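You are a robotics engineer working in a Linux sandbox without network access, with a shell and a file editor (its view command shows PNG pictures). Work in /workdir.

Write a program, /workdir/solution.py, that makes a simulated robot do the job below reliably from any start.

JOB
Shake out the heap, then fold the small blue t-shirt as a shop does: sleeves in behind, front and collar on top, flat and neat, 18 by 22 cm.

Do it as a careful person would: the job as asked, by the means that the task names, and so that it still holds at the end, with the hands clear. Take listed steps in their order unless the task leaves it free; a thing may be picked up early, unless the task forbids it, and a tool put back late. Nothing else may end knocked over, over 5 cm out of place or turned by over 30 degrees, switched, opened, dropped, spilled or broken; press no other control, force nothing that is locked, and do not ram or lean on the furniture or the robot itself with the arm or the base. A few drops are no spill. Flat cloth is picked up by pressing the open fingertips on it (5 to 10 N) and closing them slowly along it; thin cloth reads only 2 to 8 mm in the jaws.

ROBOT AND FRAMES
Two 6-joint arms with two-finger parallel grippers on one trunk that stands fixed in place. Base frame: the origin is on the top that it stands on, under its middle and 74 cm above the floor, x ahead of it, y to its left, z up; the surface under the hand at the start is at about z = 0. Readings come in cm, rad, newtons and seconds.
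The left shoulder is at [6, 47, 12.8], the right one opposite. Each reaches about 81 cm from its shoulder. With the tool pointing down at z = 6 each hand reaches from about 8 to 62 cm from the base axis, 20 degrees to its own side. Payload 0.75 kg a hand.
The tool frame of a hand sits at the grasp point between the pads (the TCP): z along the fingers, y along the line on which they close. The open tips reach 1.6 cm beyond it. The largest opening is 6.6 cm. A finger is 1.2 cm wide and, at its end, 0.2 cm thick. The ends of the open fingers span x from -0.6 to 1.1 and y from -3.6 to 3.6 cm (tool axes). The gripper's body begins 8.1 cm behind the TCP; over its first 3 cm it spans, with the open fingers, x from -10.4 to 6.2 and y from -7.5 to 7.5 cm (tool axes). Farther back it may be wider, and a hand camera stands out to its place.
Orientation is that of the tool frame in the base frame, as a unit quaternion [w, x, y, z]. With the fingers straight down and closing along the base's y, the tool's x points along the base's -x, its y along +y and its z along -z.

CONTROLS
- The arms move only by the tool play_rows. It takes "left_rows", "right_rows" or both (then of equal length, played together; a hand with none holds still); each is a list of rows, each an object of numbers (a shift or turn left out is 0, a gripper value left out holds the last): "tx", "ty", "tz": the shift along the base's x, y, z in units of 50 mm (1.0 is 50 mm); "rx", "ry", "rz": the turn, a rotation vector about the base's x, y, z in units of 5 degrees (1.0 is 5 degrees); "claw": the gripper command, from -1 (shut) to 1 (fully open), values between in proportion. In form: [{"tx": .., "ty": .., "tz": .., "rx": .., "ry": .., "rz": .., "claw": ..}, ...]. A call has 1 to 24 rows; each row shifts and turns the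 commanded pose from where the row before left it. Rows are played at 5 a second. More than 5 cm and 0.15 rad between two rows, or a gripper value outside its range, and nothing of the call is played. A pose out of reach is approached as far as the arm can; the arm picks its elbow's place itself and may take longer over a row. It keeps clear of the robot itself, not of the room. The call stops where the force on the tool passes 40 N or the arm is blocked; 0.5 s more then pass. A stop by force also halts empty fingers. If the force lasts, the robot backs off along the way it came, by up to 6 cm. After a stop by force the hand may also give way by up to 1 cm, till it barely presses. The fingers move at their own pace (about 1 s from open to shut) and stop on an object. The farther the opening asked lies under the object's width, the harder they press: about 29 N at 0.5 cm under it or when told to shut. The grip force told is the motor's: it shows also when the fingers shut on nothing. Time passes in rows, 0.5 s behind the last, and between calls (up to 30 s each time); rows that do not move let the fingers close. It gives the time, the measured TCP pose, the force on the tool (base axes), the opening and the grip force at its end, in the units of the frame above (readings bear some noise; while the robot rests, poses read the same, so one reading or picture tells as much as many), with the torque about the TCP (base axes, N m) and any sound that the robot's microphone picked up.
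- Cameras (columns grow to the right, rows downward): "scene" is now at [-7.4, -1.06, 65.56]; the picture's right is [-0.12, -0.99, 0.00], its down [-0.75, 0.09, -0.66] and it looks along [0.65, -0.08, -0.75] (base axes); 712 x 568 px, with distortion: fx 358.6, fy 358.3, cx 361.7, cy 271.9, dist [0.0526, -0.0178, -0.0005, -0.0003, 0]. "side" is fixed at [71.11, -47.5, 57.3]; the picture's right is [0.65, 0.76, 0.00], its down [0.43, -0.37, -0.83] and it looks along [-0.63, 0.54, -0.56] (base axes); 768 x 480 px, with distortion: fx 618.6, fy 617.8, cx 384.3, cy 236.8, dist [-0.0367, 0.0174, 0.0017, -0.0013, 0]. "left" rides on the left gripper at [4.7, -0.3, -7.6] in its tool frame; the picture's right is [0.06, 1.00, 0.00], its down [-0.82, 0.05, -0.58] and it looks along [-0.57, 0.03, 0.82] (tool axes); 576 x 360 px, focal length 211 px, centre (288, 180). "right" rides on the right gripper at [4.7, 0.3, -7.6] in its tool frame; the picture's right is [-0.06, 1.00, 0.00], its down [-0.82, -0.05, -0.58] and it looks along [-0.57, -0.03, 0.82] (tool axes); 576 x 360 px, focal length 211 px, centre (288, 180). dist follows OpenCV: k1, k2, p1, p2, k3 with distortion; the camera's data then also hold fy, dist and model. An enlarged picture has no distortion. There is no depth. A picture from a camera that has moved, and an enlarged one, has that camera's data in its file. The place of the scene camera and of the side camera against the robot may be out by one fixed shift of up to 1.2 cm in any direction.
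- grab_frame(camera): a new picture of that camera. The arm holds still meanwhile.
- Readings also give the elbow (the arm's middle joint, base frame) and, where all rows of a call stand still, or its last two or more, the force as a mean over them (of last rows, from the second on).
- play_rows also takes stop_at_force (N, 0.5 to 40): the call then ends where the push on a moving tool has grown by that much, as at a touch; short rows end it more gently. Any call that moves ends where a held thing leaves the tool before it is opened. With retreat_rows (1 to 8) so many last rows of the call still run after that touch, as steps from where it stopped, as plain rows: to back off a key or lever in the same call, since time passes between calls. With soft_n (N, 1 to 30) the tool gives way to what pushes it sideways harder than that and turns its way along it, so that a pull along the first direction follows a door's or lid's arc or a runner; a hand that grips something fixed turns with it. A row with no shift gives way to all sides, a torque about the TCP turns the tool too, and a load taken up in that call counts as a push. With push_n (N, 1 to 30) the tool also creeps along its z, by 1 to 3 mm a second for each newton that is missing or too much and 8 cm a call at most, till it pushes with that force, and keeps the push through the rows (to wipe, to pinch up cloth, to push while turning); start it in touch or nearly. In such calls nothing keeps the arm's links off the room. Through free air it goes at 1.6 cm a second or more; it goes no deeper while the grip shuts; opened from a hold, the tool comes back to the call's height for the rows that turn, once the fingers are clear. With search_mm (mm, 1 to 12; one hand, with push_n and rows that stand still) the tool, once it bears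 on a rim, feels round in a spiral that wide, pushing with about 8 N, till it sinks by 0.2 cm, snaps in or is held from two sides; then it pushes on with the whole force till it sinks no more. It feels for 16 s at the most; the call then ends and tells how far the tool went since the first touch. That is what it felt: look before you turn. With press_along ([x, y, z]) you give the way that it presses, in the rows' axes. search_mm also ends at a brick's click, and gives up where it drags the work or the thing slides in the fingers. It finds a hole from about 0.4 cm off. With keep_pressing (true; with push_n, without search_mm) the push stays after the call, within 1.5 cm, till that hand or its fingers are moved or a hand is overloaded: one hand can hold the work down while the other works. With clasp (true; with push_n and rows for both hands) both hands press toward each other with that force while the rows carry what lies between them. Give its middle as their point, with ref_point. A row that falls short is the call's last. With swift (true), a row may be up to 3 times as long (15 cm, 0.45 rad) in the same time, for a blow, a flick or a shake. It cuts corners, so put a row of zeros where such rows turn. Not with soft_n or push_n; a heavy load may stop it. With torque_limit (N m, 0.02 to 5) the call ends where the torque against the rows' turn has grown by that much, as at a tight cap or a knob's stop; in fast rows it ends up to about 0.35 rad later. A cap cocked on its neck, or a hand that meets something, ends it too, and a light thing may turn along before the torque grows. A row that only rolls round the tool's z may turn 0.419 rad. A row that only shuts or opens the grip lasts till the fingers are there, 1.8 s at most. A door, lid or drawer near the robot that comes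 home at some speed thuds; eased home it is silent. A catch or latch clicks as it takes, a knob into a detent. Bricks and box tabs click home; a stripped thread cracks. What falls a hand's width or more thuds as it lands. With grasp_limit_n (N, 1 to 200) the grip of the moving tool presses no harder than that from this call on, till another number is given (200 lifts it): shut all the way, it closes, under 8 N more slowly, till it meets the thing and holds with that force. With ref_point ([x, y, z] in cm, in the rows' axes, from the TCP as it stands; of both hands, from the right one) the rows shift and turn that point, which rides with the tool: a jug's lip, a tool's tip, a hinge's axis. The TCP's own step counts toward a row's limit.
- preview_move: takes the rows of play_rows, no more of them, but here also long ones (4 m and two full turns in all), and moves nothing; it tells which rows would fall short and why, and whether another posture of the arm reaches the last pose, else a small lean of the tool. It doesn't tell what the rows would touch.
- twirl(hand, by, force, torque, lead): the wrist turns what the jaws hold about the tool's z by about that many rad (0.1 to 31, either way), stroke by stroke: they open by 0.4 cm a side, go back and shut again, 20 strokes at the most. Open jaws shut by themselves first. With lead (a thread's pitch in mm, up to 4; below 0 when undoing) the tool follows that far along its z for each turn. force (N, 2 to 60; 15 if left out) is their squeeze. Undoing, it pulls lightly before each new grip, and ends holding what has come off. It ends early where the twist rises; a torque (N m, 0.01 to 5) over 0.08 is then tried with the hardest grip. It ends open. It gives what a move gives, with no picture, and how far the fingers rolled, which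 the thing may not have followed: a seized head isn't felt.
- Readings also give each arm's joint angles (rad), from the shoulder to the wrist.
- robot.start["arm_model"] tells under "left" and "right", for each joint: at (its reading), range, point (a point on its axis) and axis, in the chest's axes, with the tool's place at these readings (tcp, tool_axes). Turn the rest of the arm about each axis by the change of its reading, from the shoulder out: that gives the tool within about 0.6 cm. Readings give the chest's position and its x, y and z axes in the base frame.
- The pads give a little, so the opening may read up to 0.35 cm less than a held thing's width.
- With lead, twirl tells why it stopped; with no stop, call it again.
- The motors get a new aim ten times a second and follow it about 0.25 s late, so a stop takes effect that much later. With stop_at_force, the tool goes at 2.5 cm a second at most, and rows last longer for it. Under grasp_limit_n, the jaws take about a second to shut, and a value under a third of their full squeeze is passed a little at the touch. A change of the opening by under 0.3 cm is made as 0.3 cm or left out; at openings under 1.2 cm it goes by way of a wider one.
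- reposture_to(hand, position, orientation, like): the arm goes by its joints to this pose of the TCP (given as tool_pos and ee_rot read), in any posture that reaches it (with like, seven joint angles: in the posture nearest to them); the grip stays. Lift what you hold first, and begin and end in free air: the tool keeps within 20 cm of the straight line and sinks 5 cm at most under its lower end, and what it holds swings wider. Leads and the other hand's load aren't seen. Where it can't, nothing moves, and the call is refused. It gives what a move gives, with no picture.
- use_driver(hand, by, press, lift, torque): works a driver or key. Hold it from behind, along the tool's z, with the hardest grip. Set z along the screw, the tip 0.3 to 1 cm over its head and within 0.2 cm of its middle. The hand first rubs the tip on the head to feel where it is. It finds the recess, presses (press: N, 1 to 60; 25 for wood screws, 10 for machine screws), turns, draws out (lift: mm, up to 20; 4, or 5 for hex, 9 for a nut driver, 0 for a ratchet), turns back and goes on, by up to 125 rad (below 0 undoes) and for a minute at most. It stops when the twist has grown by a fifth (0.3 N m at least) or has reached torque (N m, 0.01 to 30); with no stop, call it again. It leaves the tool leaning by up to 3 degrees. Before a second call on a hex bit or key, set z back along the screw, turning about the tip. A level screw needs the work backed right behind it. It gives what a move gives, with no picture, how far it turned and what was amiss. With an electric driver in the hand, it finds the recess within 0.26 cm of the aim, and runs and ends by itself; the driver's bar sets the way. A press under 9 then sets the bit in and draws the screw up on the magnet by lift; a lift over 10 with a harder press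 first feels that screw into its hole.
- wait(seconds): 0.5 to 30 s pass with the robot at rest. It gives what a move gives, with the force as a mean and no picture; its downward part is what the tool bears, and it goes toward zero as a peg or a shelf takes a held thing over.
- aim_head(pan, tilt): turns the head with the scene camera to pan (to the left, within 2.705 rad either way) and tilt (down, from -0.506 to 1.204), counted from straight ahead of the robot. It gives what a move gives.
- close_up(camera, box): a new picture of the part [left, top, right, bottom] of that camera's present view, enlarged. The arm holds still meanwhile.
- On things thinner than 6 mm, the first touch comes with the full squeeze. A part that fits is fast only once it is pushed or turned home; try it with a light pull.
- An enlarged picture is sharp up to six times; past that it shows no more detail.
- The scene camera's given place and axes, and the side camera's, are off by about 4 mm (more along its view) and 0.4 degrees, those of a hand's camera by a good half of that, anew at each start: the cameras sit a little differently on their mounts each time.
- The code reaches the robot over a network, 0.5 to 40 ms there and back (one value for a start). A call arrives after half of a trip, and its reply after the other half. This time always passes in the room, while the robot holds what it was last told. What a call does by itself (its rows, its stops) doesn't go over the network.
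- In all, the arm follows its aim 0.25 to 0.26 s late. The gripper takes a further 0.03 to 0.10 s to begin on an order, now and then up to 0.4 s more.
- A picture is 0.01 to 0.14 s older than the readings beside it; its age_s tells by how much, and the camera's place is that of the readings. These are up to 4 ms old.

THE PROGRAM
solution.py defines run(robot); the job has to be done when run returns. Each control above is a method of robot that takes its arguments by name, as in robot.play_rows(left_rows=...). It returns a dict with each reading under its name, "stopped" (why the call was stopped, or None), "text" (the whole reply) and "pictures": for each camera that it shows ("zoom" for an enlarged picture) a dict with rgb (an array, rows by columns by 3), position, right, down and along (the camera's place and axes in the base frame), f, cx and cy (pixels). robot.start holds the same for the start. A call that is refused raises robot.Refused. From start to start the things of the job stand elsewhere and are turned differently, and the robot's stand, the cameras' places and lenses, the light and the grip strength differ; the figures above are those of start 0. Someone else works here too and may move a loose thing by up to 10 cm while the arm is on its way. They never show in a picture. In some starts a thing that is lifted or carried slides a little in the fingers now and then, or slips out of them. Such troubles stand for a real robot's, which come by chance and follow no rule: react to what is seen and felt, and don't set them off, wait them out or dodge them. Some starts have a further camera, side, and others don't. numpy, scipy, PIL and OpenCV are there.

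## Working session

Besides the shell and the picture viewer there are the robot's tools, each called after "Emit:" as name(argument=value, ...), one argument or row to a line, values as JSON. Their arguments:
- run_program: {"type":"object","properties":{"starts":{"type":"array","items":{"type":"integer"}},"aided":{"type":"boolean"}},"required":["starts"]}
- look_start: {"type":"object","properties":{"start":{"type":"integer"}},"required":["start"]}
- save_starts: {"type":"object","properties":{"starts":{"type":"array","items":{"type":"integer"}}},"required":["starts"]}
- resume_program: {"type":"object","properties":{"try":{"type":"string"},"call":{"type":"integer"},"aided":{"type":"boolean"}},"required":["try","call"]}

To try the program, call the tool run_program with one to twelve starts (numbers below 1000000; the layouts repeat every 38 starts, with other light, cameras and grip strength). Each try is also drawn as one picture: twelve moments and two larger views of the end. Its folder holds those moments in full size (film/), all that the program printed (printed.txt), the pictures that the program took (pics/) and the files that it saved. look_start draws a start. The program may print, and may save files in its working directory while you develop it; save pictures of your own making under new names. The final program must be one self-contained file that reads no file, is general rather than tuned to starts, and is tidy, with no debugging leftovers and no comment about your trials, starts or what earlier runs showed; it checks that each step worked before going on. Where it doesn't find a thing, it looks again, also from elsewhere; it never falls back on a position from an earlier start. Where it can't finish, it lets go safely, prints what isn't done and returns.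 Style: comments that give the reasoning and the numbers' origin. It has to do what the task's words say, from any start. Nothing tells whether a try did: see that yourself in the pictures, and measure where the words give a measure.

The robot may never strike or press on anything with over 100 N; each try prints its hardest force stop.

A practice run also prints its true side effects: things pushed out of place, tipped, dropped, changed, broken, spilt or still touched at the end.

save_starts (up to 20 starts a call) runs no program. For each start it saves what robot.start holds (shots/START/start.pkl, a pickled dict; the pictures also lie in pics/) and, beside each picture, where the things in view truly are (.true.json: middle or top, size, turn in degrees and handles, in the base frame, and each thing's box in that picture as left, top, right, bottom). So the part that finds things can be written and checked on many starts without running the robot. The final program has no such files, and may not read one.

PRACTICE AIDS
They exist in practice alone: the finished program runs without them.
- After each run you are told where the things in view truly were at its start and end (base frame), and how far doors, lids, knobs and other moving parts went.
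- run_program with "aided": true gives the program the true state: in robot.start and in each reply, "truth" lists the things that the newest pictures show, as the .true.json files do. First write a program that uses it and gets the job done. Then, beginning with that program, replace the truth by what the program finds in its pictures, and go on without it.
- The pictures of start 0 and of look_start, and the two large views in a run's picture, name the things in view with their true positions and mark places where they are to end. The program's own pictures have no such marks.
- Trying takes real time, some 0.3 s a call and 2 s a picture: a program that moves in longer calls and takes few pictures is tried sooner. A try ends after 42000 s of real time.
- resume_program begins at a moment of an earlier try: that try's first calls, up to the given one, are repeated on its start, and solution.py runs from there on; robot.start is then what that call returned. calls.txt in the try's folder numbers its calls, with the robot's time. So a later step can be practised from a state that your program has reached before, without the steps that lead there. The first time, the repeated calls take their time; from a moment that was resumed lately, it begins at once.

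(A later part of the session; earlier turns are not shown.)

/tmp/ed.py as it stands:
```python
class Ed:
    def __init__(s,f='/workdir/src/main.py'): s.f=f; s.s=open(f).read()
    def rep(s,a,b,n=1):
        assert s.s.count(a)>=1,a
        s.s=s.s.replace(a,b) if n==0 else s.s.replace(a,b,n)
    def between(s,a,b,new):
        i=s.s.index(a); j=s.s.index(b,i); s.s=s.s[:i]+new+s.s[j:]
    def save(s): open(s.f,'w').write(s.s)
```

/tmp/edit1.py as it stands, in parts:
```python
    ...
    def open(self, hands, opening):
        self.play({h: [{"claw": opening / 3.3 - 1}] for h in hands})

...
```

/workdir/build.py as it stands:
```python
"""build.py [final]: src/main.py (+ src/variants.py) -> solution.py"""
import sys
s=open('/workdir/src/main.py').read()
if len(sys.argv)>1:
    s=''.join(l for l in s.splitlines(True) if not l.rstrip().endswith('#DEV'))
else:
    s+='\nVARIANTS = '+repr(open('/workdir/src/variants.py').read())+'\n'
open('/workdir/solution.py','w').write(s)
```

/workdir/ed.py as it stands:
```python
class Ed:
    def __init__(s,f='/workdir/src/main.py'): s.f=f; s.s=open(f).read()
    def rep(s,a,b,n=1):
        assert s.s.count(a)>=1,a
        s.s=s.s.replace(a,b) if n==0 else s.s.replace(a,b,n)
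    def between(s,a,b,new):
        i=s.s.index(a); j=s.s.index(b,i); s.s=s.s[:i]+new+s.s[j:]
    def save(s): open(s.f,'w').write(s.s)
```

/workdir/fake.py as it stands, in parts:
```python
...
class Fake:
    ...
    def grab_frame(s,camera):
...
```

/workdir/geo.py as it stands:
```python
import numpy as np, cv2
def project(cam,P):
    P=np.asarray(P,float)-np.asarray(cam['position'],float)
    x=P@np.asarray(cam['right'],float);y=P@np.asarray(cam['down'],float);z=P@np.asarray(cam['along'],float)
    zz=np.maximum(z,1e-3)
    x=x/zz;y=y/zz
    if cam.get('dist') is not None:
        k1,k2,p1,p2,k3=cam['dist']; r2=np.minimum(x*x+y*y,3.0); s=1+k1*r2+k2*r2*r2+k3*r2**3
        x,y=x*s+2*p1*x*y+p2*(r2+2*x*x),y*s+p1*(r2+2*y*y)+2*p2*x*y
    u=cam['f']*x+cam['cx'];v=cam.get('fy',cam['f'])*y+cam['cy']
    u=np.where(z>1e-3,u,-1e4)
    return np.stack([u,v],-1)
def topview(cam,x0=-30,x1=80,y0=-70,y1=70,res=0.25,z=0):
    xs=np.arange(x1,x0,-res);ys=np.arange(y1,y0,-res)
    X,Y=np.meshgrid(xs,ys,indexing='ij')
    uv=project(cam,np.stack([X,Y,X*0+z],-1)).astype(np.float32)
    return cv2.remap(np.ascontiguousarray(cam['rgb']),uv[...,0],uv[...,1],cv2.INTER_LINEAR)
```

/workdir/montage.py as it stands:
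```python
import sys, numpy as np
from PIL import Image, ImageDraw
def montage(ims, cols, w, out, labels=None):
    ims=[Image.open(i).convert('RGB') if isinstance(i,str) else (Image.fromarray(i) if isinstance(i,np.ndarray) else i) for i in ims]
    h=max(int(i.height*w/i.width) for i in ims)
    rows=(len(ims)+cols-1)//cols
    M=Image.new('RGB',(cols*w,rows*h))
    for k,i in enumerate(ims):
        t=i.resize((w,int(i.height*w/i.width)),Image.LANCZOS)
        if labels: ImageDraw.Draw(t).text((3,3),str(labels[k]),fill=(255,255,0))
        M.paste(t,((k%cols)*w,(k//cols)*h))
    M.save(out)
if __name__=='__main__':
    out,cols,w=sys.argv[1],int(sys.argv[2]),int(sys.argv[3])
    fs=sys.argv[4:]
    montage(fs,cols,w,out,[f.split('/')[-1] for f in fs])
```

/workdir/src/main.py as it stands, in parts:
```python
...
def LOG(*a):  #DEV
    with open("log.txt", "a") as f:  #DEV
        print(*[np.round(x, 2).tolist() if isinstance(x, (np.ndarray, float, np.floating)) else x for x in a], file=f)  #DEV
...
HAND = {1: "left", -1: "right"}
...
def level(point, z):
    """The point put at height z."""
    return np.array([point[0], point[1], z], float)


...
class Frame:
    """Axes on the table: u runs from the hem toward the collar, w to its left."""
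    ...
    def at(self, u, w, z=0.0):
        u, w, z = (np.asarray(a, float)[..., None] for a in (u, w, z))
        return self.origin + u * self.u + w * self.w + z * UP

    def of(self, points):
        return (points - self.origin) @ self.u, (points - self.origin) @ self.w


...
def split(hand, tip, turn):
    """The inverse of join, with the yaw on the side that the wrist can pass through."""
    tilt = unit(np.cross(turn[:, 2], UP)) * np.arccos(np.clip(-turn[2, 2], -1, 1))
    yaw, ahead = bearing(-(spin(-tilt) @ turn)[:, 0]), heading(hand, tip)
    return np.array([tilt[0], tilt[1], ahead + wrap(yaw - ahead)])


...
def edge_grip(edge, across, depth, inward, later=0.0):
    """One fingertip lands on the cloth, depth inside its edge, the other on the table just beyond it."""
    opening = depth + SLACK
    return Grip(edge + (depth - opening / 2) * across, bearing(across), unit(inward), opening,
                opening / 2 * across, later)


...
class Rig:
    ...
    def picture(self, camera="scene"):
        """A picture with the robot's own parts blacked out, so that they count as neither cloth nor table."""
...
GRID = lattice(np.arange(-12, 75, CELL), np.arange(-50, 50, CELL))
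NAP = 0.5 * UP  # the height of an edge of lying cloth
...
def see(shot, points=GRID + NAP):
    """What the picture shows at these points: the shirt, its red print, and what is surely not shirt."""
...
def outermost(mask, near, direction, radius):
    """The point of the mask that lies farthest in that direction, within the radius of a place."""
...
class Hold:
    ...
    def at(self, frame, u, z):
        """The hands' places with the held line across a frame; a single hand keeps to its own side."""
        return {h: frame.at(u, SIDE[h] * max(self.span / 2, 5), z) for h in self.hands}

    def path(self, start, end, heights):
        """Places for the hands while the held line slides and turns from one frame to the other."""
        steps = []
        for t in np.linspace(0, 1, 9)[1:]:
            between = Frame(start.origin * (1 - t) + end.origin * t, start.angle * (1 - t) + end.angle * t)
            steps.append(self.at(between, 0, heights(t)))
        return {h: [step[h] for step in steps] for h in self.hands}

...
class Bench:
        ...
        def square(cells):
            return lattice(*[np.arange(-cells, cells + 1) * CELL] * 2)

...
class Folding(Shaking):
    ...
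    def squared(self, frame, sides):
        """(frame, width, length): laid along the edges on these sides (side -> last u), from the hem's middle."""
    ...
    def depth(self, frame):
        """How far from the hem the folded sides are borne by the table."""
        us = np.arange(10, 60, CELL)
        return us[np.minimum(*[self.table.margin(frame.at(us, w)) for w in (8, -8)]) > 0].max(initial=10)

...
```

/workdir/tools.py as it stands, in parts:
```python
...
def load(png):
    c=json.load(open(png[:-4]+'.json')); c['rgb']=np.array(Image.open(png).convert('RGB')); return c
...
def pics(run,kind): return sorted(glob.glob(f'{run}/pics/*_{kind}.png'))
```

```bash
        on_table = mask & (self.table.margin(GRID) > 0.8)
        cuff = outermost(on_table, frame.at(min(32, self.depth(frame)), side * (width / 2 + 4)), out + 0.15 * frame.u, 9)
        # Grips are 2 cm deep, since more cloth beyond the fingers would stay doubled; a narrow cuff needs 0.7 more.
        sleeve = side * frame.of(cuff)[1] > width / 2 + 3
        grips = {HAND[side]: edge_grip(cuff - 0.5 * frame.u, -out, 2.0 + 0.7 * sleeve, -out)}
        for up in (2.0, 3.0, 4.0, 5.0, 6.0):  # as near the hem as the post allows
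            u = frame.of(corner)[0] + up
            edge = corner + up * frame.u if seam is None else frame.at(u, seam @ [1, u])
            grips = {HAND[-side]: edge_grip(edge, -out, 2.0, 0.3 * frame.u - out), HAND[side]: grips[HAND[side]]}
            if self.rig.plan(grips)[1]:
                break
        return grips

    def fold_side(self, frame, side, first):
        """Fold one side with its sleeve onto the back; the new frame."""
        rig = self.rig
        frame, width, _ = self.squared(frame, {1: SEAM, -1: SEAM} if first else {-side: FOLD})
        out, near, far = side * frame.w, HAND[-side], HAND[side]
        goal = self.fold_line(frame, side, first)
        held = self.pinch(self.side_grips(frame, width, side))
        if not held:
            raise Mishap("the side was not caught")
        # Each spot goes to its mirror image, less the 0.9 cm that the round of the fold takes up. The arch is lower
        # than a half circle so that it does not tug, and the hand at the hem leans over as the cloth turns.
        arcs, wishes = {}, {}
        for h, height, onward, lean in ((near, 1.8, 0.0, 0.6), (far, 2.4, 0.9, 0.0)):
            u, w = frame.of(held[h].point)
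            end = frame.at(u + onward, side * (2 * goal @ [1, u] - side * w + 0.9), height) + held[h].offset
            arcs[h] = arch(rig.tip(h), end, 0.38)
            wishes[h] = spin(side * lean * frame.u) @ join(split(h, rig.tip(h), rig.turn(h)) * UP)
        ends = {h: arcs[h][-1] for h in HANDS}
        rig.move(Leg(3.0, {near: arcs[near] + 1.8 * UP, far: arcs[far] + 0.8 * UP}, plan_carry(ends, wishes), SHUT))
        if not all(rig.holds(h) for h in HANDS):
            raise Mishap("the side slipped out of the fingers")
        # The hands set the cloth down. Where the shoulder stands out, the cuff is drawn on by about twice as much.
        for _ in range(2):
            us, ws = frame.of(GRID[see(rig.picture()).cloth])
            spare = (side * ws - goal[0] - goal[1] * us)[us > min(30, self.depth(frame) - 5)].max(initial=0) - CELL
            LOG("fold", "goal", goal, "spare", spare)  #DEV
            ends[far] = level(rig.tip(far) - out * np.clip(1.8 * spare, 0, 4.5), ends[far][2])
            rig.move(Leg(1.5, ends))
            if spare < 1:
                break
        self.let_go({near: -3 * out})
        mask = self.look()
        zoom(self)  #DEV
        frame, width, _ = self.squared(frame, {side: FOLD} if first else {1: FOLD, -1: FOLD})
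        stray = (side * frame.of(GRID[mask])[1]).max() - width / 2
        LOG("side done: width", width, "stray", stray, "lines", edge_line(self.shot, frame, 1, 1, 36), edge_line(self.shot, frame, -1, 1, 36))  #DEV
        if max(abs(width - ((BODY + WIDE) / 2 if first else WIDE - 1)), stray) > 4:  # half of a flap's width
            raise Mishap("the side did not stay folded")
        return frame

    def haul_in(self, frame, width, travel):
        """Draw shoulders that hang over the table's edge onto the table, the slack into a pleat; the length now."""
        rig, depth = self.rig, self.depth(frame)
        u = min(depth - 3.2, max(1.5 * travel + 4, 16))  # the pleat's three layers need room between hands and hem
        grips = {h: Grip(frame.at(u, SIDE[h] * (width / 2 - 1.3)), frame.angle, -SIDE[h] * frame.w, 3.8) for h in HANDS}
        if not self.pinch(grips):
            raise Mishap("the sides were not caught")
        arcs = {h: arch(rig.tip(h), rig.tip(h) - travel * frame.u + 2.5 * UP, 0.2) for h in HANDS}
        rig.move(Leg(3.0, arcs, None, SHUT))
        self.let_go()
        length = frame.of(GRID[self.look()])[0].max()
        zoom(self)  #DEV
        LOG("hauled: length", length, "depth", depth)  #DEV
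        if length > depth + 1.5:
            raise Mishap("the shoulders still hang over the table's edge")
        return length

    def fold_across(self, frame):
        """Carry the shoulders over onto the hem, which turns the front and the collar up; the strip's frame."""
        rig = self.rig
        frame, width, length = self.squared(frame, {1: FOLD, -1: FOLD})
        slack, overhang = 0, LENGTH - self.depth(frame)
        if overhang > 1:  # the outer fingertip needs table beyond the shoulder
            length = self.haul_in(frame, width, overhang + 1.5)
            slack = LENGTH - 0.5 - length
        grips = {}
        for h in HANDS:  # 3 cm deep, so that the folded side and its sleeve are caught too
            out = SIDE[h] * frame.w
            corner = outermost(self.view.cloth, frame.at(length - 3, SIDE[h] * width / 2), frame.u + 1.4 * out, 7)
            corner = corner - 1.2 * out
            corner -= max(-self.table.margin(corner), 0) * frame.u
            grips[h] = edge_grip(corner, -frame.u, 3.0, -frame.u - 0.5 * out)
        held = self.pinch(grips)
        if not held:
            raise Mishap("the shoulders were not caught")
        # First the strip is pulled out: any pleat opens, and the hem leaves the post by up to 9 cm (the arms' reach),
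        # so that the package lies free and on the table.
        pull = slack + np.clip(min(14.5 - frame.origin @ frame.u, self.depth(frame) - LONG + 0.5), 0, 9)
        # The upper half is to be LONG; the round of this thick fold and the give of the grips take up 2.9 cm.
        crease = length - LONG - 2.9
        spots = {h: frame.of(held[h].point) for h in HANDS}
        # The hands part a little to smooth the chest, but not beyond the package's corners.
        part = np.clip(WIDE / 2 - 0.3 - (spots["left"][1] - spots["right"][1]) / 2, -0.6, 0.6)
        starts, arcs = {}, {}
        for h, (u, w) in spots.items():
            starts[h] = rig.tip(h) + pull * frame.u + (1.5 + 0.15 * slack) * UP
            end = frame.at(2 * crease - u + pull, w + part * SIDE[h], 2.0) + held[h].offset
            arcs[h] = arch(starts[h], end, 0.25)  # low, so that the sleeves do not fall out
        LOG("across: length", length, "spots", np.array(list(spots.values())), "part", part, "pull", pull, "hem", frame.origin)  #DEV
        wishes = {h: spin(-0.7 * frame.w) @ rig.turn(h) for h in HANDS}  # the fingers turn over with the cloth
        rig.move(Leg(3.0, starts, None, SHUT), Leg(3.5, arcs, plan_carry({h: arcs[h][-1] for h in HANDS}, wishes)))
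        if not all(rig.holds(h) for h in HANDS):
            raise Mishap("a shoulder slipped out of the fingers")
        self.let_go()
        return frame

    def outline(self, frame):
        """(the frame at the middle of the smallest rectangle round the package, its width, its length, the view)."""
        self.look()
        zoom(self)  #DEV
        view = see(self.shot, GRID + 1.5 * UP)  # the package's outline lies at half its height
        frames = [Frame(frame.origin, frame.angle + a) for a in np.radians(np.arange(-20, 21, 2))]
        boxes = [np.percentile(f.of(GRID[view.cloth]), [0.5, 99.5], axis=1) for f in frames]
        frame, box = min(zip(frames, boxes), key=lambda b: np.ptp(b[1], axis=0).prod())
        length, width = np.ptp(box, axis=0) / 0.99
        return Frame(frame.at(*box.mean(0)), frame.angle), width, length, view

    def pat(self, frame):
        """Press the package flat with the open fingertips: by the fold, where it is highest, then over the sleeves."""
        rig = self.rig
        frame, width, length, _ = self.outline(frame)
        LOG("BEFORE", width, length)  #DEV
        for hands, back, aside in ((["right"], 6, 0), (HANDS, 4.5, 6), (HANDS, 13, 6)):
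            spots = {h: frame.at(length / 2 - back, SIDE[h] * aside) for h in hands}
            turns = rig.plan({h: Grip(spots[h], frame.angle, frame.u, 5.0) for h in hands})[1]
            if turns:
                if rig.move(Leg(FREE, {h: spots[h] + 8 * UP for h in hands}, turns, dict.fromkeys(hands, 5.0)),
                            Leg(2.5, {h: spots[h] + 1.8 * UP for h in hands})):
                    rig.press(hands, 8, 6)
                rig.move(Leg(3, {h: rig.tip(h) + 8 * UP for h in hands}))
        self.park()

    def flaws(self, frame):
        """What is wrong with the package. The bounds widen with each one, as folding anew has its own risks."""
        _, width, length, view = self.outline(frame)
        LOG("RESULT", width, length, "fill", area(view.cloth) / width / length, "fish", area(view.front), "post", norm(GRID[view.cloth]).min())  #DEV
        if "side" in self.rig.robot.start["pictures"]: self.rig.robot.grab_frame(camera="side")  #DEV
        ease = 1 + 0.3 * self.packages
        self.packages, self.flings = self.packages + 1, 0
        off = max(abs(width - WIDE), abs(length - LONG))
        # The collar's notch and the sloping shoulders leave some 4 % of the rectangle empty.
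        checks = {f"it measures {width:.1f} by {length:.1f} cm": off < 1.5 * ease,
                  "its outline is not square": area(view.cloth) / (width * length) > 1 - 0.07 * ease,
                  "its front is not on top": area(view.front) > PRINT / 2,
                  "it touches the post": norm(GRID[view.cloth]).min() > FIXTURES[0, 3]}
        return [flaw for flaw, passed in checks.items() if not passed]

    def do(self):
        """Work till the shirt is folded or the time is up; what is still amiss."""
        self.survey()
        flaws = ["it is not shaken out"]
        for _ in range(40):
            mask = self.look()
            zoom(self)  #DEV
            frame, ready = self.spread(mask)
            if self.rig.now["t"] > GIVE_UP + 40 * ready:  # a shirt that has just been spread is still folded
                break
            flaws = ["it is not folded"]
            try:
                if not ready:
                    self.shake_out(mask, frame)
                    continue
                LOG("== fold")  #DEV
                frame = self.fold_side(frame, 1, first=True)
                frame = self.fold_side(frame, -1, first=False)
                frame = self.fold_across(frame)
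                self.pat(frame)
                flaws = self.flaws(frame)
                LOG("FLAWS", flaws)  #DEV
                if not flaws or self.rig.now["t"] > REDO_TILL:
                    break
            except (Mishap, self.rig.robot.Refused) as mishap:
                LOG("MISHAP", mishap)  #DEV
                flaws.append(str(mishap))
                self.mishaps += 1
                self.let_go()
        return flaws


def zoom(job):  #DEV
    uv = project(job.shot, GRID[job.view.cloth]); lo, hi = uv.min(0) - 15, uv.max(0) + 15  #DEV
    job.rig.robot.close_up(camera="scene", box=[float(max(lo[0], 0)), float(max(lo[1], 0)), float(min(hi[0], 711)), float(min(hi[1], 567))]); job.rig.n += 1  #DEV
def run(robot):
    exec(VARIANTS, globals(), {"robot": robot})  #DEV
    job = Folding(robot)
    try:
        flaws = job.do()
    except (Mishap, robot.Refused) as mishap:  # the shirt is lost from sight, or the arms cannot be parked
        flaws = [str(mishap)]
        job.rig.release(HANDS)
    except Exception:  #DEV
        import traceback; LOG(traceback.format_exc()); flaws = ["crash"]  #DEV
    print("Not done: " + "; ".join(flaws) + "." if flaws else "The shirt is shaken out and folded.")
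EOF
cat src/p1.py src/p2.py > src/main.py && rm src/p1.py src/p2.py
cat > src/variants.py <<'EOF'
globals().update(GIVE_UP=260, REDO_TILL=190)
EOF
python3 build.py && cat fake.py res.py ends.py && awk 'length>120 && !/#DEV$/ {print FILENAME": "FNR": "length}' src/main.py
```

```text
"""kinematic stand-in: replays recorded pictures; checks row limits, reach and clearances.
usage: fake.py FIRST_SCENE_PNG [later scene pngs ...]  (the world advances at each release)"""
import pickle, json, sys, os, numpy as np, cv2
from scipy.spatial.transform import Rotation as Rot
sys.path.insert(0,'/workdir')
import solution as S
from tools import load
class Fake:
    class Refused(Exception): pass
    def __init__(s,worlds,hang):
        s.start=pickle.load(open(f'/workdir/shots/0/start.pkl','rb'))
        s.r={k:v for k,v in s.start.items() if k not in('pictures','truth')}; s.r['text']='t: 0'
        s.worlds=[load(w) for w in worlds]; s.k=0; s.carried=s.high=False; s.hang=[load(h) for h in hang]; s.nh=0
    def pose(s,h):
        R=Rot.from_quat(np.roll(s.r[h+'_ee_rot'],-1)).as_matrix(); return np.array(s.r[h+'_tool_pos'])+1.6*R[:,2],R
    def play_rows(s,left_rows=None,right_rows=None,swift=False,**k):
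        rows={h:r for h,r in(('left',left_rows),('right',right_rows)) if r}; n=len(next(iter(rows.values())))
        assert all(len(r)==n<=24 for r in rows.values())
        worst=[0,99,99,99]; opened=False
        for i in range(n):
            for h in rows:
                w=rows[h][i]; p=np.array(s.r[h+'_tool_pos']);R=Rot.from_quat(np.roll(s.r[h+'_ee_rot'],-1))
                d=np.array([w.get(a,0) for a in('tx','ty','tz')])*5; v=np.radians(np.array([w.get(a,0) for a in('rx','ry','rz')])*5)
                f=3 if swift else 1
                assert np.linalg.norm(d)<=5*f and np.linalg.norm(v)<=.15*f,(d,v)
                if 'claw' in w:
                    assert -1<=w['claw']<=1
                    opened|=s.r[h+'_gripper_width']<1 and w['claw']>-.9
                    s.r[h+'_gripper_width']=max(0.4,(w['claw']+1)*3.3); s.r[h+'_gripper_force']=20*(w['claw']<-.9)
                s.r[h+'_tool_pos']=(p+d).tolist(); s.r[h+'_ee_rot']=np.roll((Rot.from_rotvec(v)*R).as_quat(),1).tolist()
            B={h:S.spheres(h,*s.pose(h)) for h in S.HANDS}
            worst=[max(worst[0],*[S.posture(h,*s.pose(h))[0] for h in B]),min(worst[1],S.gap(B['left'],B['right'])),min(worst[2],*[S.gap(b,S.FIXTURES) for b in B.values()]),min(worst[3],*[(b[2:,2]-b[2:,3]).min() for b in B.values()])]
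        if worst[0]>0.01 or min(worst[1:])<0.8: S.LOG('   !! strain %.2f arms %.1f post %.1f table %.1f'%tuple(worst),'t',s.r['t'])
        if any(s.r[h+'_gripper_width']<1 for h in rows) and n>6: s.carried=True
        if s.carried and (opened or s.high and s.pose('left')[0][2]<25): s.k=min(s.k+1,len(s.worlds)-1); s.carried=s.high=False
        s.high=s.pose('left')[0][2]>35
        s.r['t']=round(s.r['t']+.5+.2*n,1)
        return dict(s.r)
    def aim_head(s,**k): s.r['t']+=1; return dict(s.r)
    def wait(s,seconds): s.r['t']+=seconds; return dict(s.r)
    def grab_frame(s,camera):
        W=s.worlds[s.k]
        if camera=='side': return {}
        if camera=='scene':
            if s.pose('left')[0][2]>35: s.nh+=1; return {'pictures':{camera:s.hang[min(s.nh,len(s.hang))-1]}}
            return {'pictures':{camera:W}}
        tip,R=s.pose(camera); g=1 if camera=='left' else -1
        c=dict(position=tip+R@[4.7,-.3*g,-9.2],right=R@[.06*g,1,0],down=R@[-.82,.05*g,-.58],along=R@[-.57,.03*g,.82],f=211,cx=288,cy=180)
        u,v=np.meshgrid(np.arange(576)-288,np.arange(360)-180); d=c['along']+u[...,None]/211*c['right']+v[...,None]/211*c['down']
        P=c['position']+d*((0.5-c['position'][2])/np.minimum(d[...,2],-1e-3))[...,None]
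        c['rgb']=S.sample(W,P+[0.6,-0.4,0]); return {'pictures':{camera:c}}
    def close_up(s,camera,box): return {}
if __name__=='__main__':
    a=sys.argv[1:]; i=a.index('--') ; f=Fake(a[:i],a[i+1:]); os.chdir('/tmp')
    if os.path.exists('log.txt'): os.remove('log.txt')
    S.run(f)
import sys,glob,re,ast,numpy as np
for run in sorted(glob.glob(f'runs/{sys.argv[1]}_start*')):
    L=open(run+'/log.txt').read().split('\n')
    print('==',run.split('start')[1],' '.join(re.findall(r"'(?:sweep|over|pat|[a-z]*X)': [\d.]+",re.sub(r"'sides': \[.*?\]",'',L[0]))).replace("'",""))
    tr=None
    for l in L:
        if ' pic scene [' in l: tr=ast.literal_eval([x for x in [l[l.index('[{'):]]][0]); tr=[t for t in tr if 'shirt' in t['name']]; tr=tr[0] if tr else None
        if l.startswith(('MISHAP','EMPTY','SLIP','TURN','ALOFT','Trace','FLAWS')): print('   ',l[:110])
        if l.startswith('     |') and 'stops so far' not in l: print('   ',l[5:150])
        if l.startswith('RESULT'):
            if tr: c=np.array(tr['corners'])[:,:2]; e=np.linalg.norm(c-np.roll(c,1,0),axis=1).round(1); print('   ',l,'| true',e.tolist(),'top',tr['top_z'])
            else: print('   ',l)

        if l.startswith('spread?') and ' low 1.0' in l or l.startswith('spread?') and ' low 0.9' in l: print('   ',l[8:130])
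        m=re.search(r't=([\d.]+) rows=\d+ stop=(?!None)',l)
        if m: print('    STOP',l[:170])
"""ends.py PRE: top view of the last zoom of each start"""
import sys,glob,numpy as np,cv2
from tools import *
from PIL import Image
ims=[]
for run in sorted(glob.glob(f'runs/{sys.argv[1]}_start*')):
    z=pics(run,'zoom') or pics(run,'scene')
    im=tv(load(z[-1]),2,42,-21,19,0.085,1.5,5); cv2.putText(im,run.split('start')[1],(380,18),0,0.6,(255,255,0),2); ims.append(im)
while len(ims)%4: ims.append(ims[0]*0)
Image.fromarray(np.vstack([np.hstack(ims[i:i+4]) for i in range(0,len(ims),4)])).save('v/ends.png')
src/main.py: 697: 121
src/main.py: 1116: 121
```

```bash
cd /workdir && python3 - <<'EOF'
from ed import Ed
e=Ed()
e.rep('''        shot = dict(self.robot.grab_frame(camera=camera)["pictures"][camera])
        self.n += 1; LOG(f"  [{self.n}] pic", camera)  #DEV
''','''        reply = self.robot.grab_frame(camera=camera)
        self.n += 1; LOG(f"  [{self.n}] pic", camera, reply.get("truth", "") if camera == "scene" else "")  #DEV
        shot = dict(reply["pictures"][camera])
''')
e.rep('''            grips = {HAND[-side]: edge_grip(edge, -out, 2.0, 0.3 * frame.u - out), HAND[side]: grips[HAND[side]]}
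''','''            grips[HAND[-side]] = edge_grip(edge, -out, 2.0, 0.3 * frame.u - out)
''')
e.rep('''        view, near, shifts = see(self.rig.picture(hand), level(grip.point, 0) + NAP + square(40)), square(25), square(15)
''','''        near, shifts = square(25), square(15)
        view = see(self.rig.picture(hand), level(grip.point, 0) + NAP + square(25 + 15))
''')
e.rep('''        cuff = outermost(on_table, frame.at(min(32, self.depth(frame)), side * (width / 2 + 4)), out + 0.15 * frame.u, 9)
''','''        about = frame.at(min(32, self.depth(frame)), side * (width / 2 + 4))
        cuff = outermost(on_table, about, out + 0.15 * frame.u, 9)
''')
e.save()
EOF
python3 build.py && wc -l src/main.py && P=runs/016_start308/pics; ls $P | grep scene | head -50 | tr '\n' ' '; P=runs/010_start119/pics; time python3 fake.py $P/004_scene.png $P/087_scene.png $P/106_scene.png $P/121_scene.png $P/138_scene.png $P/153_scene.png -- $P/101_scene.png; grep '!!\|Trace\|RESULT\|Error\|MISHAP\|FLAWS\|side done\|across\|collar\|fold goal' /tmp/log.txt | cut -c1-200 | head -30
```

```text
1313 src/main.py
000_scene.json 000_scene.png 003_scene.json 003_scene.png 004_scene.json 004_scene.png 007_scene.json 007_scene.png 016_scene.json 016_scene.png 018_scene.json 018_scene.png 023_scene.json 023_scene.png 030_scene.json 030_scene.png 032_scene.json 032_scene.png 037_scene.json 037_scene.png 044_scene.json 044_scene.png 046_scene.json 046_scene.png 050_scene.json 050_scene.png 059_scene.json 059_scene.png 064_scene.json 064_scene.png 067_scene.json 067_scene.png 074_scene.json 074_scene.png 079_scene.json 079_scene.png 082_scene.json 082_scene.png 089_scene.json 089_scene.png 094_scene.json 094_scene.png 097_scene.json 097_scene.png 104_scene.json 104_scene.png 107_scene.json 107_scene.png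 113_scene.json 113_scene.png Not done: it is not folded.
collar [-3.7, 5.72]
fold goal [9.1, 0.05] spare 14.23
fold goal [9.1, 0.05] spare 14.23
side done: width 24.49 stray 0.17 lines [12.07, 0.0] [-10.33, -0.21]
fold goal [4.51, 0.05] spare 15.12
fold goal [4.51, 0.05] spare 14.31
side done: width 17.5 stray 0.63 lines [8.64, 0.0] [-8.73, 0.0]
across: length 42.0 spots [[37.38, 7.61], [37.04, -8.19]] part 0.6 pull 6.3 hem [8.19, -2.29, 0.0]
RESULT 20.82 20.41 fill 0.94 fish 38.44 post 7.6
FLAWS ['it measures 20.8 by 20.4 cm']
real	0m10.822s
user	0m10.584s
sys	0m0.522s
```

```bash
cd /workdir && cat > t_stray.py <<'EOF'
import sys,re,glob,ast,numpy as np,cv2
sys.path.insert(0,'src'); import main as M
M.LOG=lambda *a:None
from tools import *
class J(M.Folding):
    def __init__(s): pass
for run in sorted(glob.glob('runs/01[36]_start*')):
    L=open(run+'/log.txt').read().split('\n')
    f=[p for p in pics(run,'scene') if not p.endswith('000_scene.png')]
    out=[]
    for i,l in enumerate(L):
        if l.startswith('== fold'): n=0
        if not l.startswith('side done'): continue
        j=J(); j.shot=load(f[sum(' pic scene' in x for x in L[:i])-1]); j.view=M.see(j.shot); side=(1,-1)[n]
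        fr,w,_=j.squared(M.Frame((8,0),0),{1:36} if n==0 else {1:36,-1:36}); n+=1
        out.append('%.1f/%.1f'%(w,(side*fr.of(M.GRID[j.view.cloth])[1]).max()-w/2))
    print(run[5:],out)
EOF
python3 t_stray.py; python3 - <<'EOF'
for n in range(340,420):
    l=n%38
    k={22:'35',2:'41',37:'41',34:'44.6',4:'50',6:'50',17:'50',23:'50',29:'50',35:'50',7:'76',8:'76',9:'-45',27:'-45',31:'-45'}.get(l,'d')
    print(f'{n}:{l}:{k}',end='  ')
EOF
```

```text
013_start255 ['23.7/0.1', '16.7/0.4']
013_start262 ['24.6/2.7', '17.9/0.4']
013_start265 ['24.1/2.9', '16.6/1.1']
013_start266 ['24.3/0.0', '17.5/0.9']
013_start267 ['24.0/0.0', '16.9/0.7']
013_start268 ['23.7/0.9', '16.9/1.1']
013_start271 ['23.5/0.0', '16.9/0.9', '23.9/0.0', '16.6/0.3']
013_start273 ['23.6/0.2', '16.3/1.6']
013_start275 ['25.0/0.8', '17.6/1.0']
013_start279 ['22.9/0.2', '18.3/0.1']
013_start283 ['22.5/0.1', '16.5/0.9', '23.4/0.2', '15.9/1.5']
013_start288 []
016_start300 ['23.2/0.5', '15.6/1.1']
016_start303 ['23.7/1.1', '16.2/0.6']
016_start306 ['23.9/0.2', '15.8/1.1']
016_start308 ['23.5/0.8', '16.7/1.9', '25.0/0.1', '15.3/2.2']
016_start312 ['25.0/0.3', '17.3/0.4']
016_start314 ['24.3/0.9', '18.4/0.1']
016_start316 ['24.3/0.1', '15.5/1.1']
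016_start321 ['23.6/0.0', '17.1/0.4']
016_start322 ['24.0/0.1', '17.0/0.1']
016_start326 ['21.1/1.5', '18.3/3.2']
016_start333 ['23.6/0.7', '17.7/0.7']
016_start335 ['22.6/0.1', '17.5/0.7']
340:36:d  341:37:41  342:0:d  343:1:d  344:2:41  345:3:d  346:4:50  347:5:d  348:6:50  349:7:76  350:8:76  351:9:-45  352:10:d  353:11:d  354:12:d  355:13:d  356:14:d  357:15:d  358:16:d  359:17:50  360:18:d  361:19:d  362:20:d  363:21:d  364:22:35  365:23:50  366:24:d  367:25:d  368:26:d  369:27:-45  370:28:d  371:29:50  372:30:d  373:31:-45  374:32:d  375:33:d  376:34:44.6  377:35:50  378:36:d  379:37:41  380:0:d  381:1:d  382:2:41  383:3:d  384:4:50  385:5:d  386:6:50  387:7:76  388:8:76  389:9:-45  390:10:d  391:11:d  392:12:d  393:13:d  394:14:d  395:15:d  396:16:d  397:17:50  398:18:d  399:19:d  400:20:d  401:21:d  402:22:35  403:23:50  404:24:d  405:25:d  406:26:d  407:27:-45  408:28:d  409:29:50  410:30:d  411:31:-45  412:32:d  413:33:d  414:34:44.6  415:35:50  416:36:d  417:37:41  418:0:d  419:1:d  
```

Emit:
run_program(
  starts=[341,344,364,402,376,346,359,365,351,345,355,363],
  aided=true,
)

```text
start 341: the program ran to its end; ended at 358 s after 285 calls; force stops 0; side effects: none; picture: runs/017_start341/film.png
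truly, at the start (base frame, cm): small blue t-shirt middle [12.7, -24.1, 2.8], its own corners (two of the hem, then the upper outer ends) [[18.4, -27.2, 0.2], [17.5, -18.1, 0.2], [15.2, -14.8, 0.1], [15.2, -33.1, 0.1]], the middle of its top edge [3.4, -20.0, 0.2], 20% lying open
truly, at the end (base frame, cm): small blue t-shirt middle [22.0, 0.4, 1.4], its own corners (two of the hem, then the upper outer ends) [[13.4, 0.1, 0.4], [12.0, 4.3, 0.6], [19.2, -0.5, 1.9], [15.8, 2.5, 1.3]], the middle of its top edge [12.0, 1.3, 1.5], 27% lying open
Not done: it measures 20.7 by 21.2 cm.

start 344: the program ran to its end; ended at 218 s after 166 calls; force stops 0; side effects: none; picture: runs/017_start344/film.png
truly, at the start (base frame, cm): small blue t-shirt middle [18.6, -25.0, 2.8], its own corners (two of the hem, then the upper outer ends) [[24.2, -28.5, 0.2], [23.9, -19.3, 0.2], [21.8, -15.8, 0.1], [20.5, -34.1, 0.1]], the middle of its top edge [9.6, -20.2, 0.2], 20% lying open
truly, at the end (base frame, cm): small blue t-shirt middle [21.8, -1.4, 1.2], its own corners (two of the hem, then the upper outer ends) [[14.9, -1.8, 1.0], [13.5, 0.2, 1.0], [20.5, 0.2, 0.9], [19.7, -8.8, 0.8]], the middle of its top edge [10.7, 1.3, 0.2], 30% lying open
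truly, parts that move: green gift box left front ear turns from 90 (shut) to 0 (open) degrees: -0 at the start, -0 to -0 on the way, -0 at the end; green gift box front wall turns from 90 (shut) to 0 (open) degrees: 0 at the start, 0 to 0 on the way, 0 at the end; green gift box right front ear turns from 90 (shut) to 0 (open) degrees: -0 at the start, -0 to -0 on the way, -0 at the end
Not done: it measures 20.1 by 21.8 cm.

start 364: the program ran to its end; ended at 271 s after 206 calls; force stops 0; side effects: none; picture: runs/017_start364/film.png
truly, at the start (base frame, cm): small blue t-shirt middle [14.7, -20.7, 2.8], its own corners (two of the hem, then the upper outer ends) [[21.2, -20.0, 0.2], [15.3, -13.0, 0.2], [11.5, -11.6, 0.1], [21.8, -26.7, 0.1]], the middle of its top edge [4.6, -22.5, 0.2], 20% lying open
truly, at the end (base frame, cm): small blue t-shirt middle [17.2, 5.1, 2.8], its own corners (two of the hem, then the upper outer ends) [[14.1, 2.3, 6.3], [18.2, 3.7, 3.7], [25.4, 9.1, 0.1], [14.1, 1.9, 1.9]], the middle of its top edge [19.7, 2.8, 0.2], 17% lying open
Not done: it is not folded.

start 402: the program ran to its end; ended at 275 s after 213 calls; force stops 0; side effects: none; picture: runs/017_start402/film.png
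truly, at the start (base frame, cm): small blue t-shirt middle [14.7, -20.7, 2.8], its own corners (two of the hem, then the upper outer ends) [[21.2, -20.0, 0.2], [15.3, -13.0, 0.2], [11.5, -11.6, 0.1], [21.8, -26.7, 0.1]], the middle of its top edge [4.6, -22.5, 0.2], 20% lying open
truly, at the end (base frame, cm): small blue t-shirt middle [13.0, -7.1, 1.8], its own corners (two of the hem, then the upper outer ends) [[21.2, 8.3, 0.4], [10.9, -20.7, 0.9], [12.9, -27.8, 0.2], [13.0, 14.4, 0.6]], the middle of its top edge [18.8, -10.2, 1.9], 29% lying open
Not done: it is not folded.

start 376: the program ran to its end; ended at 164 s after 125 calls; force stops 0; side effects: none; picture: runs/017_start376/film.png
truly, at the start (base frame, cm): small blue t-shirt middle [24.5, -19.6, 2.8], its own corners (two of the hem, then the upper outer ends) [[30.1, -23.1, 0.2], [29.8, -13.9, 0.2], [27.7, -10.4, 0.1], [26.4, -28.7, 0.1]], the middle of its top edge [15.6, -14.8, 0.2], 20% lying open
truly, at the end (base frame, cm): small blue t-shirt middle [22.2, 3.9, 1.5], its own corners (two of the hem, then the upper outer ends) [[14.5, 2.8, 0.7], [14.5, 10.2, 0.3], [21.1, 2.4, 1.1], [22.9, 1.7, 0.9]], the middle of its top edge [11.2, 2.4, 0.2], 27% lying open
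The shirt is shaken out and folded.

start 346: the program ran to its end; ended at 187 s after 139 calls; force stops 0; side effects: none; picture: runs/017_start346/film.png
truly, at the start (base frame, cm): small blue t-shirt middle [24.9, -25.3, 2.8], its own corners (two of the hem, then the upper outer ends) [[31.4, -25.4, 0.2], [26.5, -17.7, 0.2], [22.9, -15.8, 0.1], [31.2, -32.2, 0.1]], the middle of its top edge [14.7, -25.8, 0.2], 20% lying open
truly, at the end (base frame, cm): small blue t-shirt middle [22.9, 1.2, 1.3], its own corners (two of the hem, then the upper outer ends) [[15.0, -3.0, 1.5], [13.3, 2.8, 1.0], [19.3, -1.3, 2.2], [28.0, -6.4, 2.4]], the middle of its top edge [12.8, -0.1, 0.6], 26% lying open
The shirt is shaken out and folded.

start 359: the program ran to its end; ended at 286 s after 211 calls; force stops 0; side effects: none; picture: runs/017_start359/film.png
truly, at the start (base frame, cm): small blue t-shirt middle [29.2, -12.3, 2.8], its own corners (two of the hem, then the upper outer ends) [[34.3, -16.5, 0.2], [35.2, -7.3, 0.2], [33.5, -3.6, 0.1], [29.9, -21.6, 0.1]], the middle of its top edge [20.9, -6.4, 0.2], 20% lying open
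truly, at the end (base frame, cm): small blue t-shirt middle [20.9, 0.6, 1.4], its own corners (two of the hem, then the upper outer ends) [[14.1, -2.3, 2.0], [12.0, 4.4, 0.8], [22.4, 4.7, 1.0], [19.1, 4.0, 1.3]], the middle of its top edge [10.0, 2.4, 0.2], 27% lying open
truly, parts that move: green gift box left front ear turns from 90 (shut) to 0 (open) degrees: -0 at the start, -0 to -0 on the way, -0 at the end; green gift box front wall turns from 90 (shut) to 0 (open) degrees: 0 at the start, 0 to 0 on the way, 0 at the end; green gift box right front ear turns from 90 (shut) to 0 (open) degrees: -0 at the start, -0 to -0 on the way, -0 at the end
The shirt is shaken out and folded.

start 365: the program ran to its end; ended at 153 s after 110 calls; force stops 0; side effects: none; picture: runs/017_start365/film.png
truly, at the start (base frame, cm): small blue t-shirt middle [22.0, -28.5, 2.8], its own corners (two of the hem, then the upper outer ends) [[27.6, -31.7, 0.2], [27.0, -22.6, 0.2], [24.8, -19.2, 0.1], [24.2, -37.5, 0.1]], the middle of its top edge [12.8, -24.0, 0.2], 20% lying open
truly, at the end (base frame, cm): small blue t-shirt middle [23.1, 1.5, 1.4], its own corners (two of the hem, then the upper outer ends) [[15.7, 1.9, 0.9], [16.1, 6.2, 0.7], [18.0, 0.4, 2.0], [21.2, 3.0, 0.5]], the middle of its top edge [12.1, 2.8, 0.2], 27% lying open
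truly, parts that move: green gift box left front ear turns from 90 (shut) to 0 (open) degrees: -0 at the start, -0 to -0 on the way, -0 at the end; green gift box front wall turns from 90 (shut) to 0 (open) degrees: 0 at the start, 0 to 0 on the way, 0 at the end; green gift box right front ear turns from 90 (shut) to 0 (open) degrees: -0 at the start, -0 to -0 on the way, -0 at the end
The shirt is shaken out and folded.

start 351: the program ran to its end; ended at 193 s after 139 calls; force stops 0; side effects: none; picture: runs/017_start351/film.png
truly, at the start (base frame, cm): small blue t-shirt middle [20.5, -20.3, 2.8], its own corners (two of the hem, then the upper outer ends) [[24.6, -25.4, 0.2], [27.3, -16.6, 0.2], [26.5, -12.7, 0.1], [19.3, -29.5, 0.1]], the middle of its top edge [13.6, -12.8, 0.2], 21% lying open
truly, at the end (base frame, cm): small blue t-shirt middle [21.7, 3.6, 1.3], its own corners (two of the hem, then the upper outer ends) [[15.0, 1.9, 1.0], [14.9, 5.8, 0.7], [19.3, 12.1, 1.1], [23.7, -3.1, 1.2]], the middle of its top edge [10.0, 3.1, 0.2], 28% lying open
The shirt is shaken out and folded.

start 345: the program ran to its end; ended at 267 s after 179 calls; force stops 0; side effects: none; picture: runs/017_start345/film.png
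truly, at the start (base frame, cm): small blue t-shirt middle [33.4, 1.9, 2.8], its own corners (two of the hem, then the upper outer ends) [[38.6, 5.8, 0.2], [29.9, 8.8, 0.2], [25.9, 8.0, 0.1], [42.6, 0.4, 0.1]], the middle of its top edge [25.7, -4.9, 0.2], 21% lying open
truly, at the end (base frame, cm): small blue t-shirt middle [23.9, -10.0, 1.4], its own corners (two of the hem, then the upper outer ends) [[36.3, 3.4, 3.2], [13.2, 10.4, 1.3], [29.5, -16.6, 4.6], [39.2, -17.8, 0.1]], the middle of its top edge [20.2, -14.1, 0.2], 54% lying open
Not done: it is not folded.

start 355: the program ran to its end; ended at 270 s after 227 calls; force stops 0; side effects: none; picture: runs/017_start355/film.png
truly, at the start (base frame, cm): small blue t-shirt middle [33.9, 2.8, 2.8], its own corners (two of the hem, then the upper outer ends) [[39.2, 6.7, 0.2], [30.5, 9.8, 0.2], [26.5, 9.0, 0.1], [43.1, 1.2, 0.1]], the middle of its top edge [26.2, -3.9, 0.2], 21% lying open
truly, at the end (base frame, cm): small blue t-shirt middle [20.3, -1.3, 0.6], its own corners (two of the hem, then the upper outer ends) [[41.6, -15.4, 0.2], [39.5, 16.2, 0.3], [10.2, 22.5, 1.5], [11.9, -26.1, 2.4]], the middle of its top edge [19.9, -1.6, 0.6], 74% lying open
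Not done: it is not folded.

start 363: the program ran to its end; ended at 311 s after 226 calls; force stops 0; side effects: none; picture: runs/017_start363/film.png
truly, at the start (base frame, cm): small blue t-shirt middle [28.9, 4.3, 2.8], its own corners (two of the hem, then the upper outer ends) [[35.5, 4.9, 0.2], [29.7, 12.1, 0.2], [25.9, 13.5, 0.1], [35.9, -1.8, 0.1]], the middle of its top edge [18.9, 2.7, 0.2], 20% lying open
truly, at the end (base frame, cm): small blue t-shirt middle [23.1, -4.7, 1.3], its own corners (two of the hem, then the upper outer ends) [[15.6, -8.4, 0.9], [16.0, -7.1, 1.2], [24.3, 2.9, 1.0], [25.1, -11.1, 1.1]], the middle of its top edge [11.6, -4.1, 0.4], 28% lying open
Not done: it measures 19.6 by 22.6 cm; its outline is not square.
```

```bash
cd /workdir && python3 res.py 017 | cut -c1-190 && python3 ends.py 017
```

```text
== 341 
    [5.1, 2.31, 0.0] -3.83 width 32.29 length 38.64 low 1.0 high 1.0 sleeves [23.62, 18.72]
    RESULT 20.57 22.64 fill 0.95 fish 34.0 post 9.42 | true [20.2, 19.2, 19.6, 17.5] top 3.5
    FLAWS ['it measures 20.6 by 22.6 cm']
    [5.0, -0.48, 0.0] 0.05 width 29.76 length 37.61 low 1.0 high 1.0 sleeves [18.86, 20.94]
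    RESULT 20.68 21.22 fill 0.92 fish 33.44 post 10.63 | true [20.4, 19.0, 16.5, 16.7] top 3.8
    FLAWS ['it measures 20.7 by 21.2 cm']
== 344 
    STOP   [53] t=71.2 rows=12 stop=stopped in row 7 (left hand): the held thing left the tool; the commanded pose is now the measured one L [28.5, 13.0, 37.3] F[-0.1, -1.9, 1.4] 
    | stopped in row 7 (left hand): the held thing left the tool; the commanded pose is now the measured one
    SLIP
    [5.75, -0.52, 0.0] -0.84 width 31.19 length 36.72 low 1.0 high 1.0 sleeves [21.23, 19.17]
    RESULT 20.15 21.83 fill 0.95 fish 34.52 post 10.16 | true [19.0, 21.1, 19.9, 17.6] top 3.3
    FLAWS ['it measures 20.1 by 21.8 cm']
== 345 
    MISHAP the shirt is not in sight
    EMPTY ['left']
    EMPTY ['left']
    [13.32, 1.17, 0.0] 3.93 width 33.43 length 43.22 low 0.98 high 0.87 sleeves [17.87, 17.89]
    TURN
    TURN
    [12.99, -4.78, 0.0] 19.51 width 33.07 length 40.35 low 1.0 high 0.61 sleeves [18.09, 19.34]
    [13.13, -0.74, 0.0] -0.85 width 37.79 length 43.06 low 0.99 high 0.81 sleeves [19.5, 19.38]
    EMPTY ['right']
    [11.94, -3.12, 0.0] -11.27 width 32.19 length 32.98 low 0.99 high 0.38 sleeves [16.21, 16.55]
== 346 
    TURN
    [5.24, 0.74, 0.0] 0.71 width 31.44 length 45.63 low 1.0 high 1.0 sleeves [19.44, 19.28]
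    | left hand out of reach, approached as far as the arm can: row 10 (row 10: the arm would meet the robot's body; short by 2.6 cm and 0.017 rad)
    | left hand out of reach, approached as far as the arm can: row 1 (row 1: the arm would meet the robot's body; short by 0.9 cm and 0.0 rad)
    RESULT 18.29 21.15 fill 0.96 fish 26.6 post 11.11 | true [17.4, 19.1, 16.3, 19.4] top 3.8
    FLAWS []
== 351 
    TURN
    [12.19, 4.29, 0.0] 1.64 width 29.65 length 43.79 low 1.0 high 1.0 sleeves [15.15, 19.36]
    [11.37, 3.06, 0.0] 3.41 width 31.57 length 42.81 low 1.0 high 1.0 sleeves [19.92, 21.75]
    RESULT 17.29 22.98 fill 0.98 fish 31.68 post 8.91 | true [17.4, 21.6, 15.7, 21.9] top 3.3
    FLAWS []
== 355 
    [9.68, -0.41, 0.0] 17.74 width 35.04 length 22.87 low 0.92 high 0.03 sleeves [18.42, 22.7]
    [9.94, -0.38, 0.0] 3.85 width 32.2 length 31.35 low 1.0 high 0.65 sleeves [24.93, 24.73]
== 359 
    EMPTY ['right']
    [7.89, -8.58, 0.0] 14.39 width 29.29 length 42.85 low 0.98 high 1.0 sleeves [22.12, 23.74]
    EMPTY ['left']
    [7.74, 5.95, 0.0] -14.08 width 25.89 length 42.15 low 0.9 high 1.0 sleeves [18.37, 18.74]
    [7.77, 8.12, 0.0] -16.98 width 30.78 length 42.56 low 1.0 high 1.0 sleeves [20.26, 19.41]
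    [5.52, 2.87, 0.0] -13.88 width 31.1 length 42.97 low 1.0 high 1.0 sleeves [20.09, 19.74]
    | left hand out of reach, approached as far as the arm can: row 10 (row 10: the arm would meet the robot's body; short by 2.9 cm and 0.035 rad)
    | left hand out of reach, approached as far as the arm can: row 1 (row 1: the arm would meet the robot's body; short by 1.3 cm and 0.0 rad)
    RESULT 18.07 21.49 fill 0.97 fish 36.12 post 8.1 | true [19.3, 16.4, 20.7, 17.7] top 3.5
    FLAWS []
== 363 
    [9.17, -4.87, 0.0] -3.73 width 32.19 length 31.69 low 1.0 high 0.68 sleeves [24.4, 24.79]
    TURN
    [10.13, 2.34, 0.0] -8.67 width 31.35 length 43.29 low 1.0 high 1.0 sleeves [24.47, 18.96]
    [11.13, -2.27, 0.0] -0.74 width 32.0 length 43.93 low 1.0 high 1.0 sleeves [22.53, 20.35]
    EMPTY ['right']
    RESULT 19.57 22.57 fill 0.92 fish 29.56 post 10.27 | true [21.5, 18.2, 17.7, 17.3] top 3.6
    FLAWS ['it measures 19.6 by 22.6 cm', 'its outline is not square']
== 364 
    [5.29, 6.96, 0.0] 0.45 width 31.96 length 33.06 low 1.0 high 1.0 sleeves [20.4, 19.2]
    EMPTY ['right']
    RESULT 18.79 23.07 fill 0.93 fish 32.52 post 9.02 | true [20.5, 17.1, 22.6, 16.2] top 3.7
    FLAWS ['its outline is not square']
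    EMPTY ['left']
    EMPTY ['left']
    EMPTY ['left']
    ALOFT
== 365 
    [7.82, 1.95, 0.0] -6.74 width 30.52 length 44.48 low 1.0 high 1.0 sleeves [24.56, 24.16]
    RESULT 18.98 21.62 fill 0.95 fish 37.32 post 10.89 | true [18.0, 19.2, 20.3, 17.4] top 3.4
    FLAWS []
== 376 
    [5.54, 1.8, 0.0] 7.91 width 29.88 length 42.49 low 1.0 high 1.0 sleeves [23.76, 21.15]
    RESULT 18.83 21.62 fill 0.95 fish 31.76 post 11.07 | true [17.2, 19.7, 17.9, 19.9] top 3.8
    FLAWS []
== 402 
    [5.88, -7.78, 0.0] -3.99 width 31.08 length 31.78 low 1.0 high 1.0 sleeves [17.77, 17.96]
    MISHAP the side did not stay folded
    MISHAP the shirt is not in sight
    ALOFT
    EMPTY ['right']
    EMPTY ['right']
    EMPTY ['right']
    MISHAP the shirt is not in sight
    ALOFT
    MISHAP the shirt shows no free end
    ALOFT
    ALOFT
```

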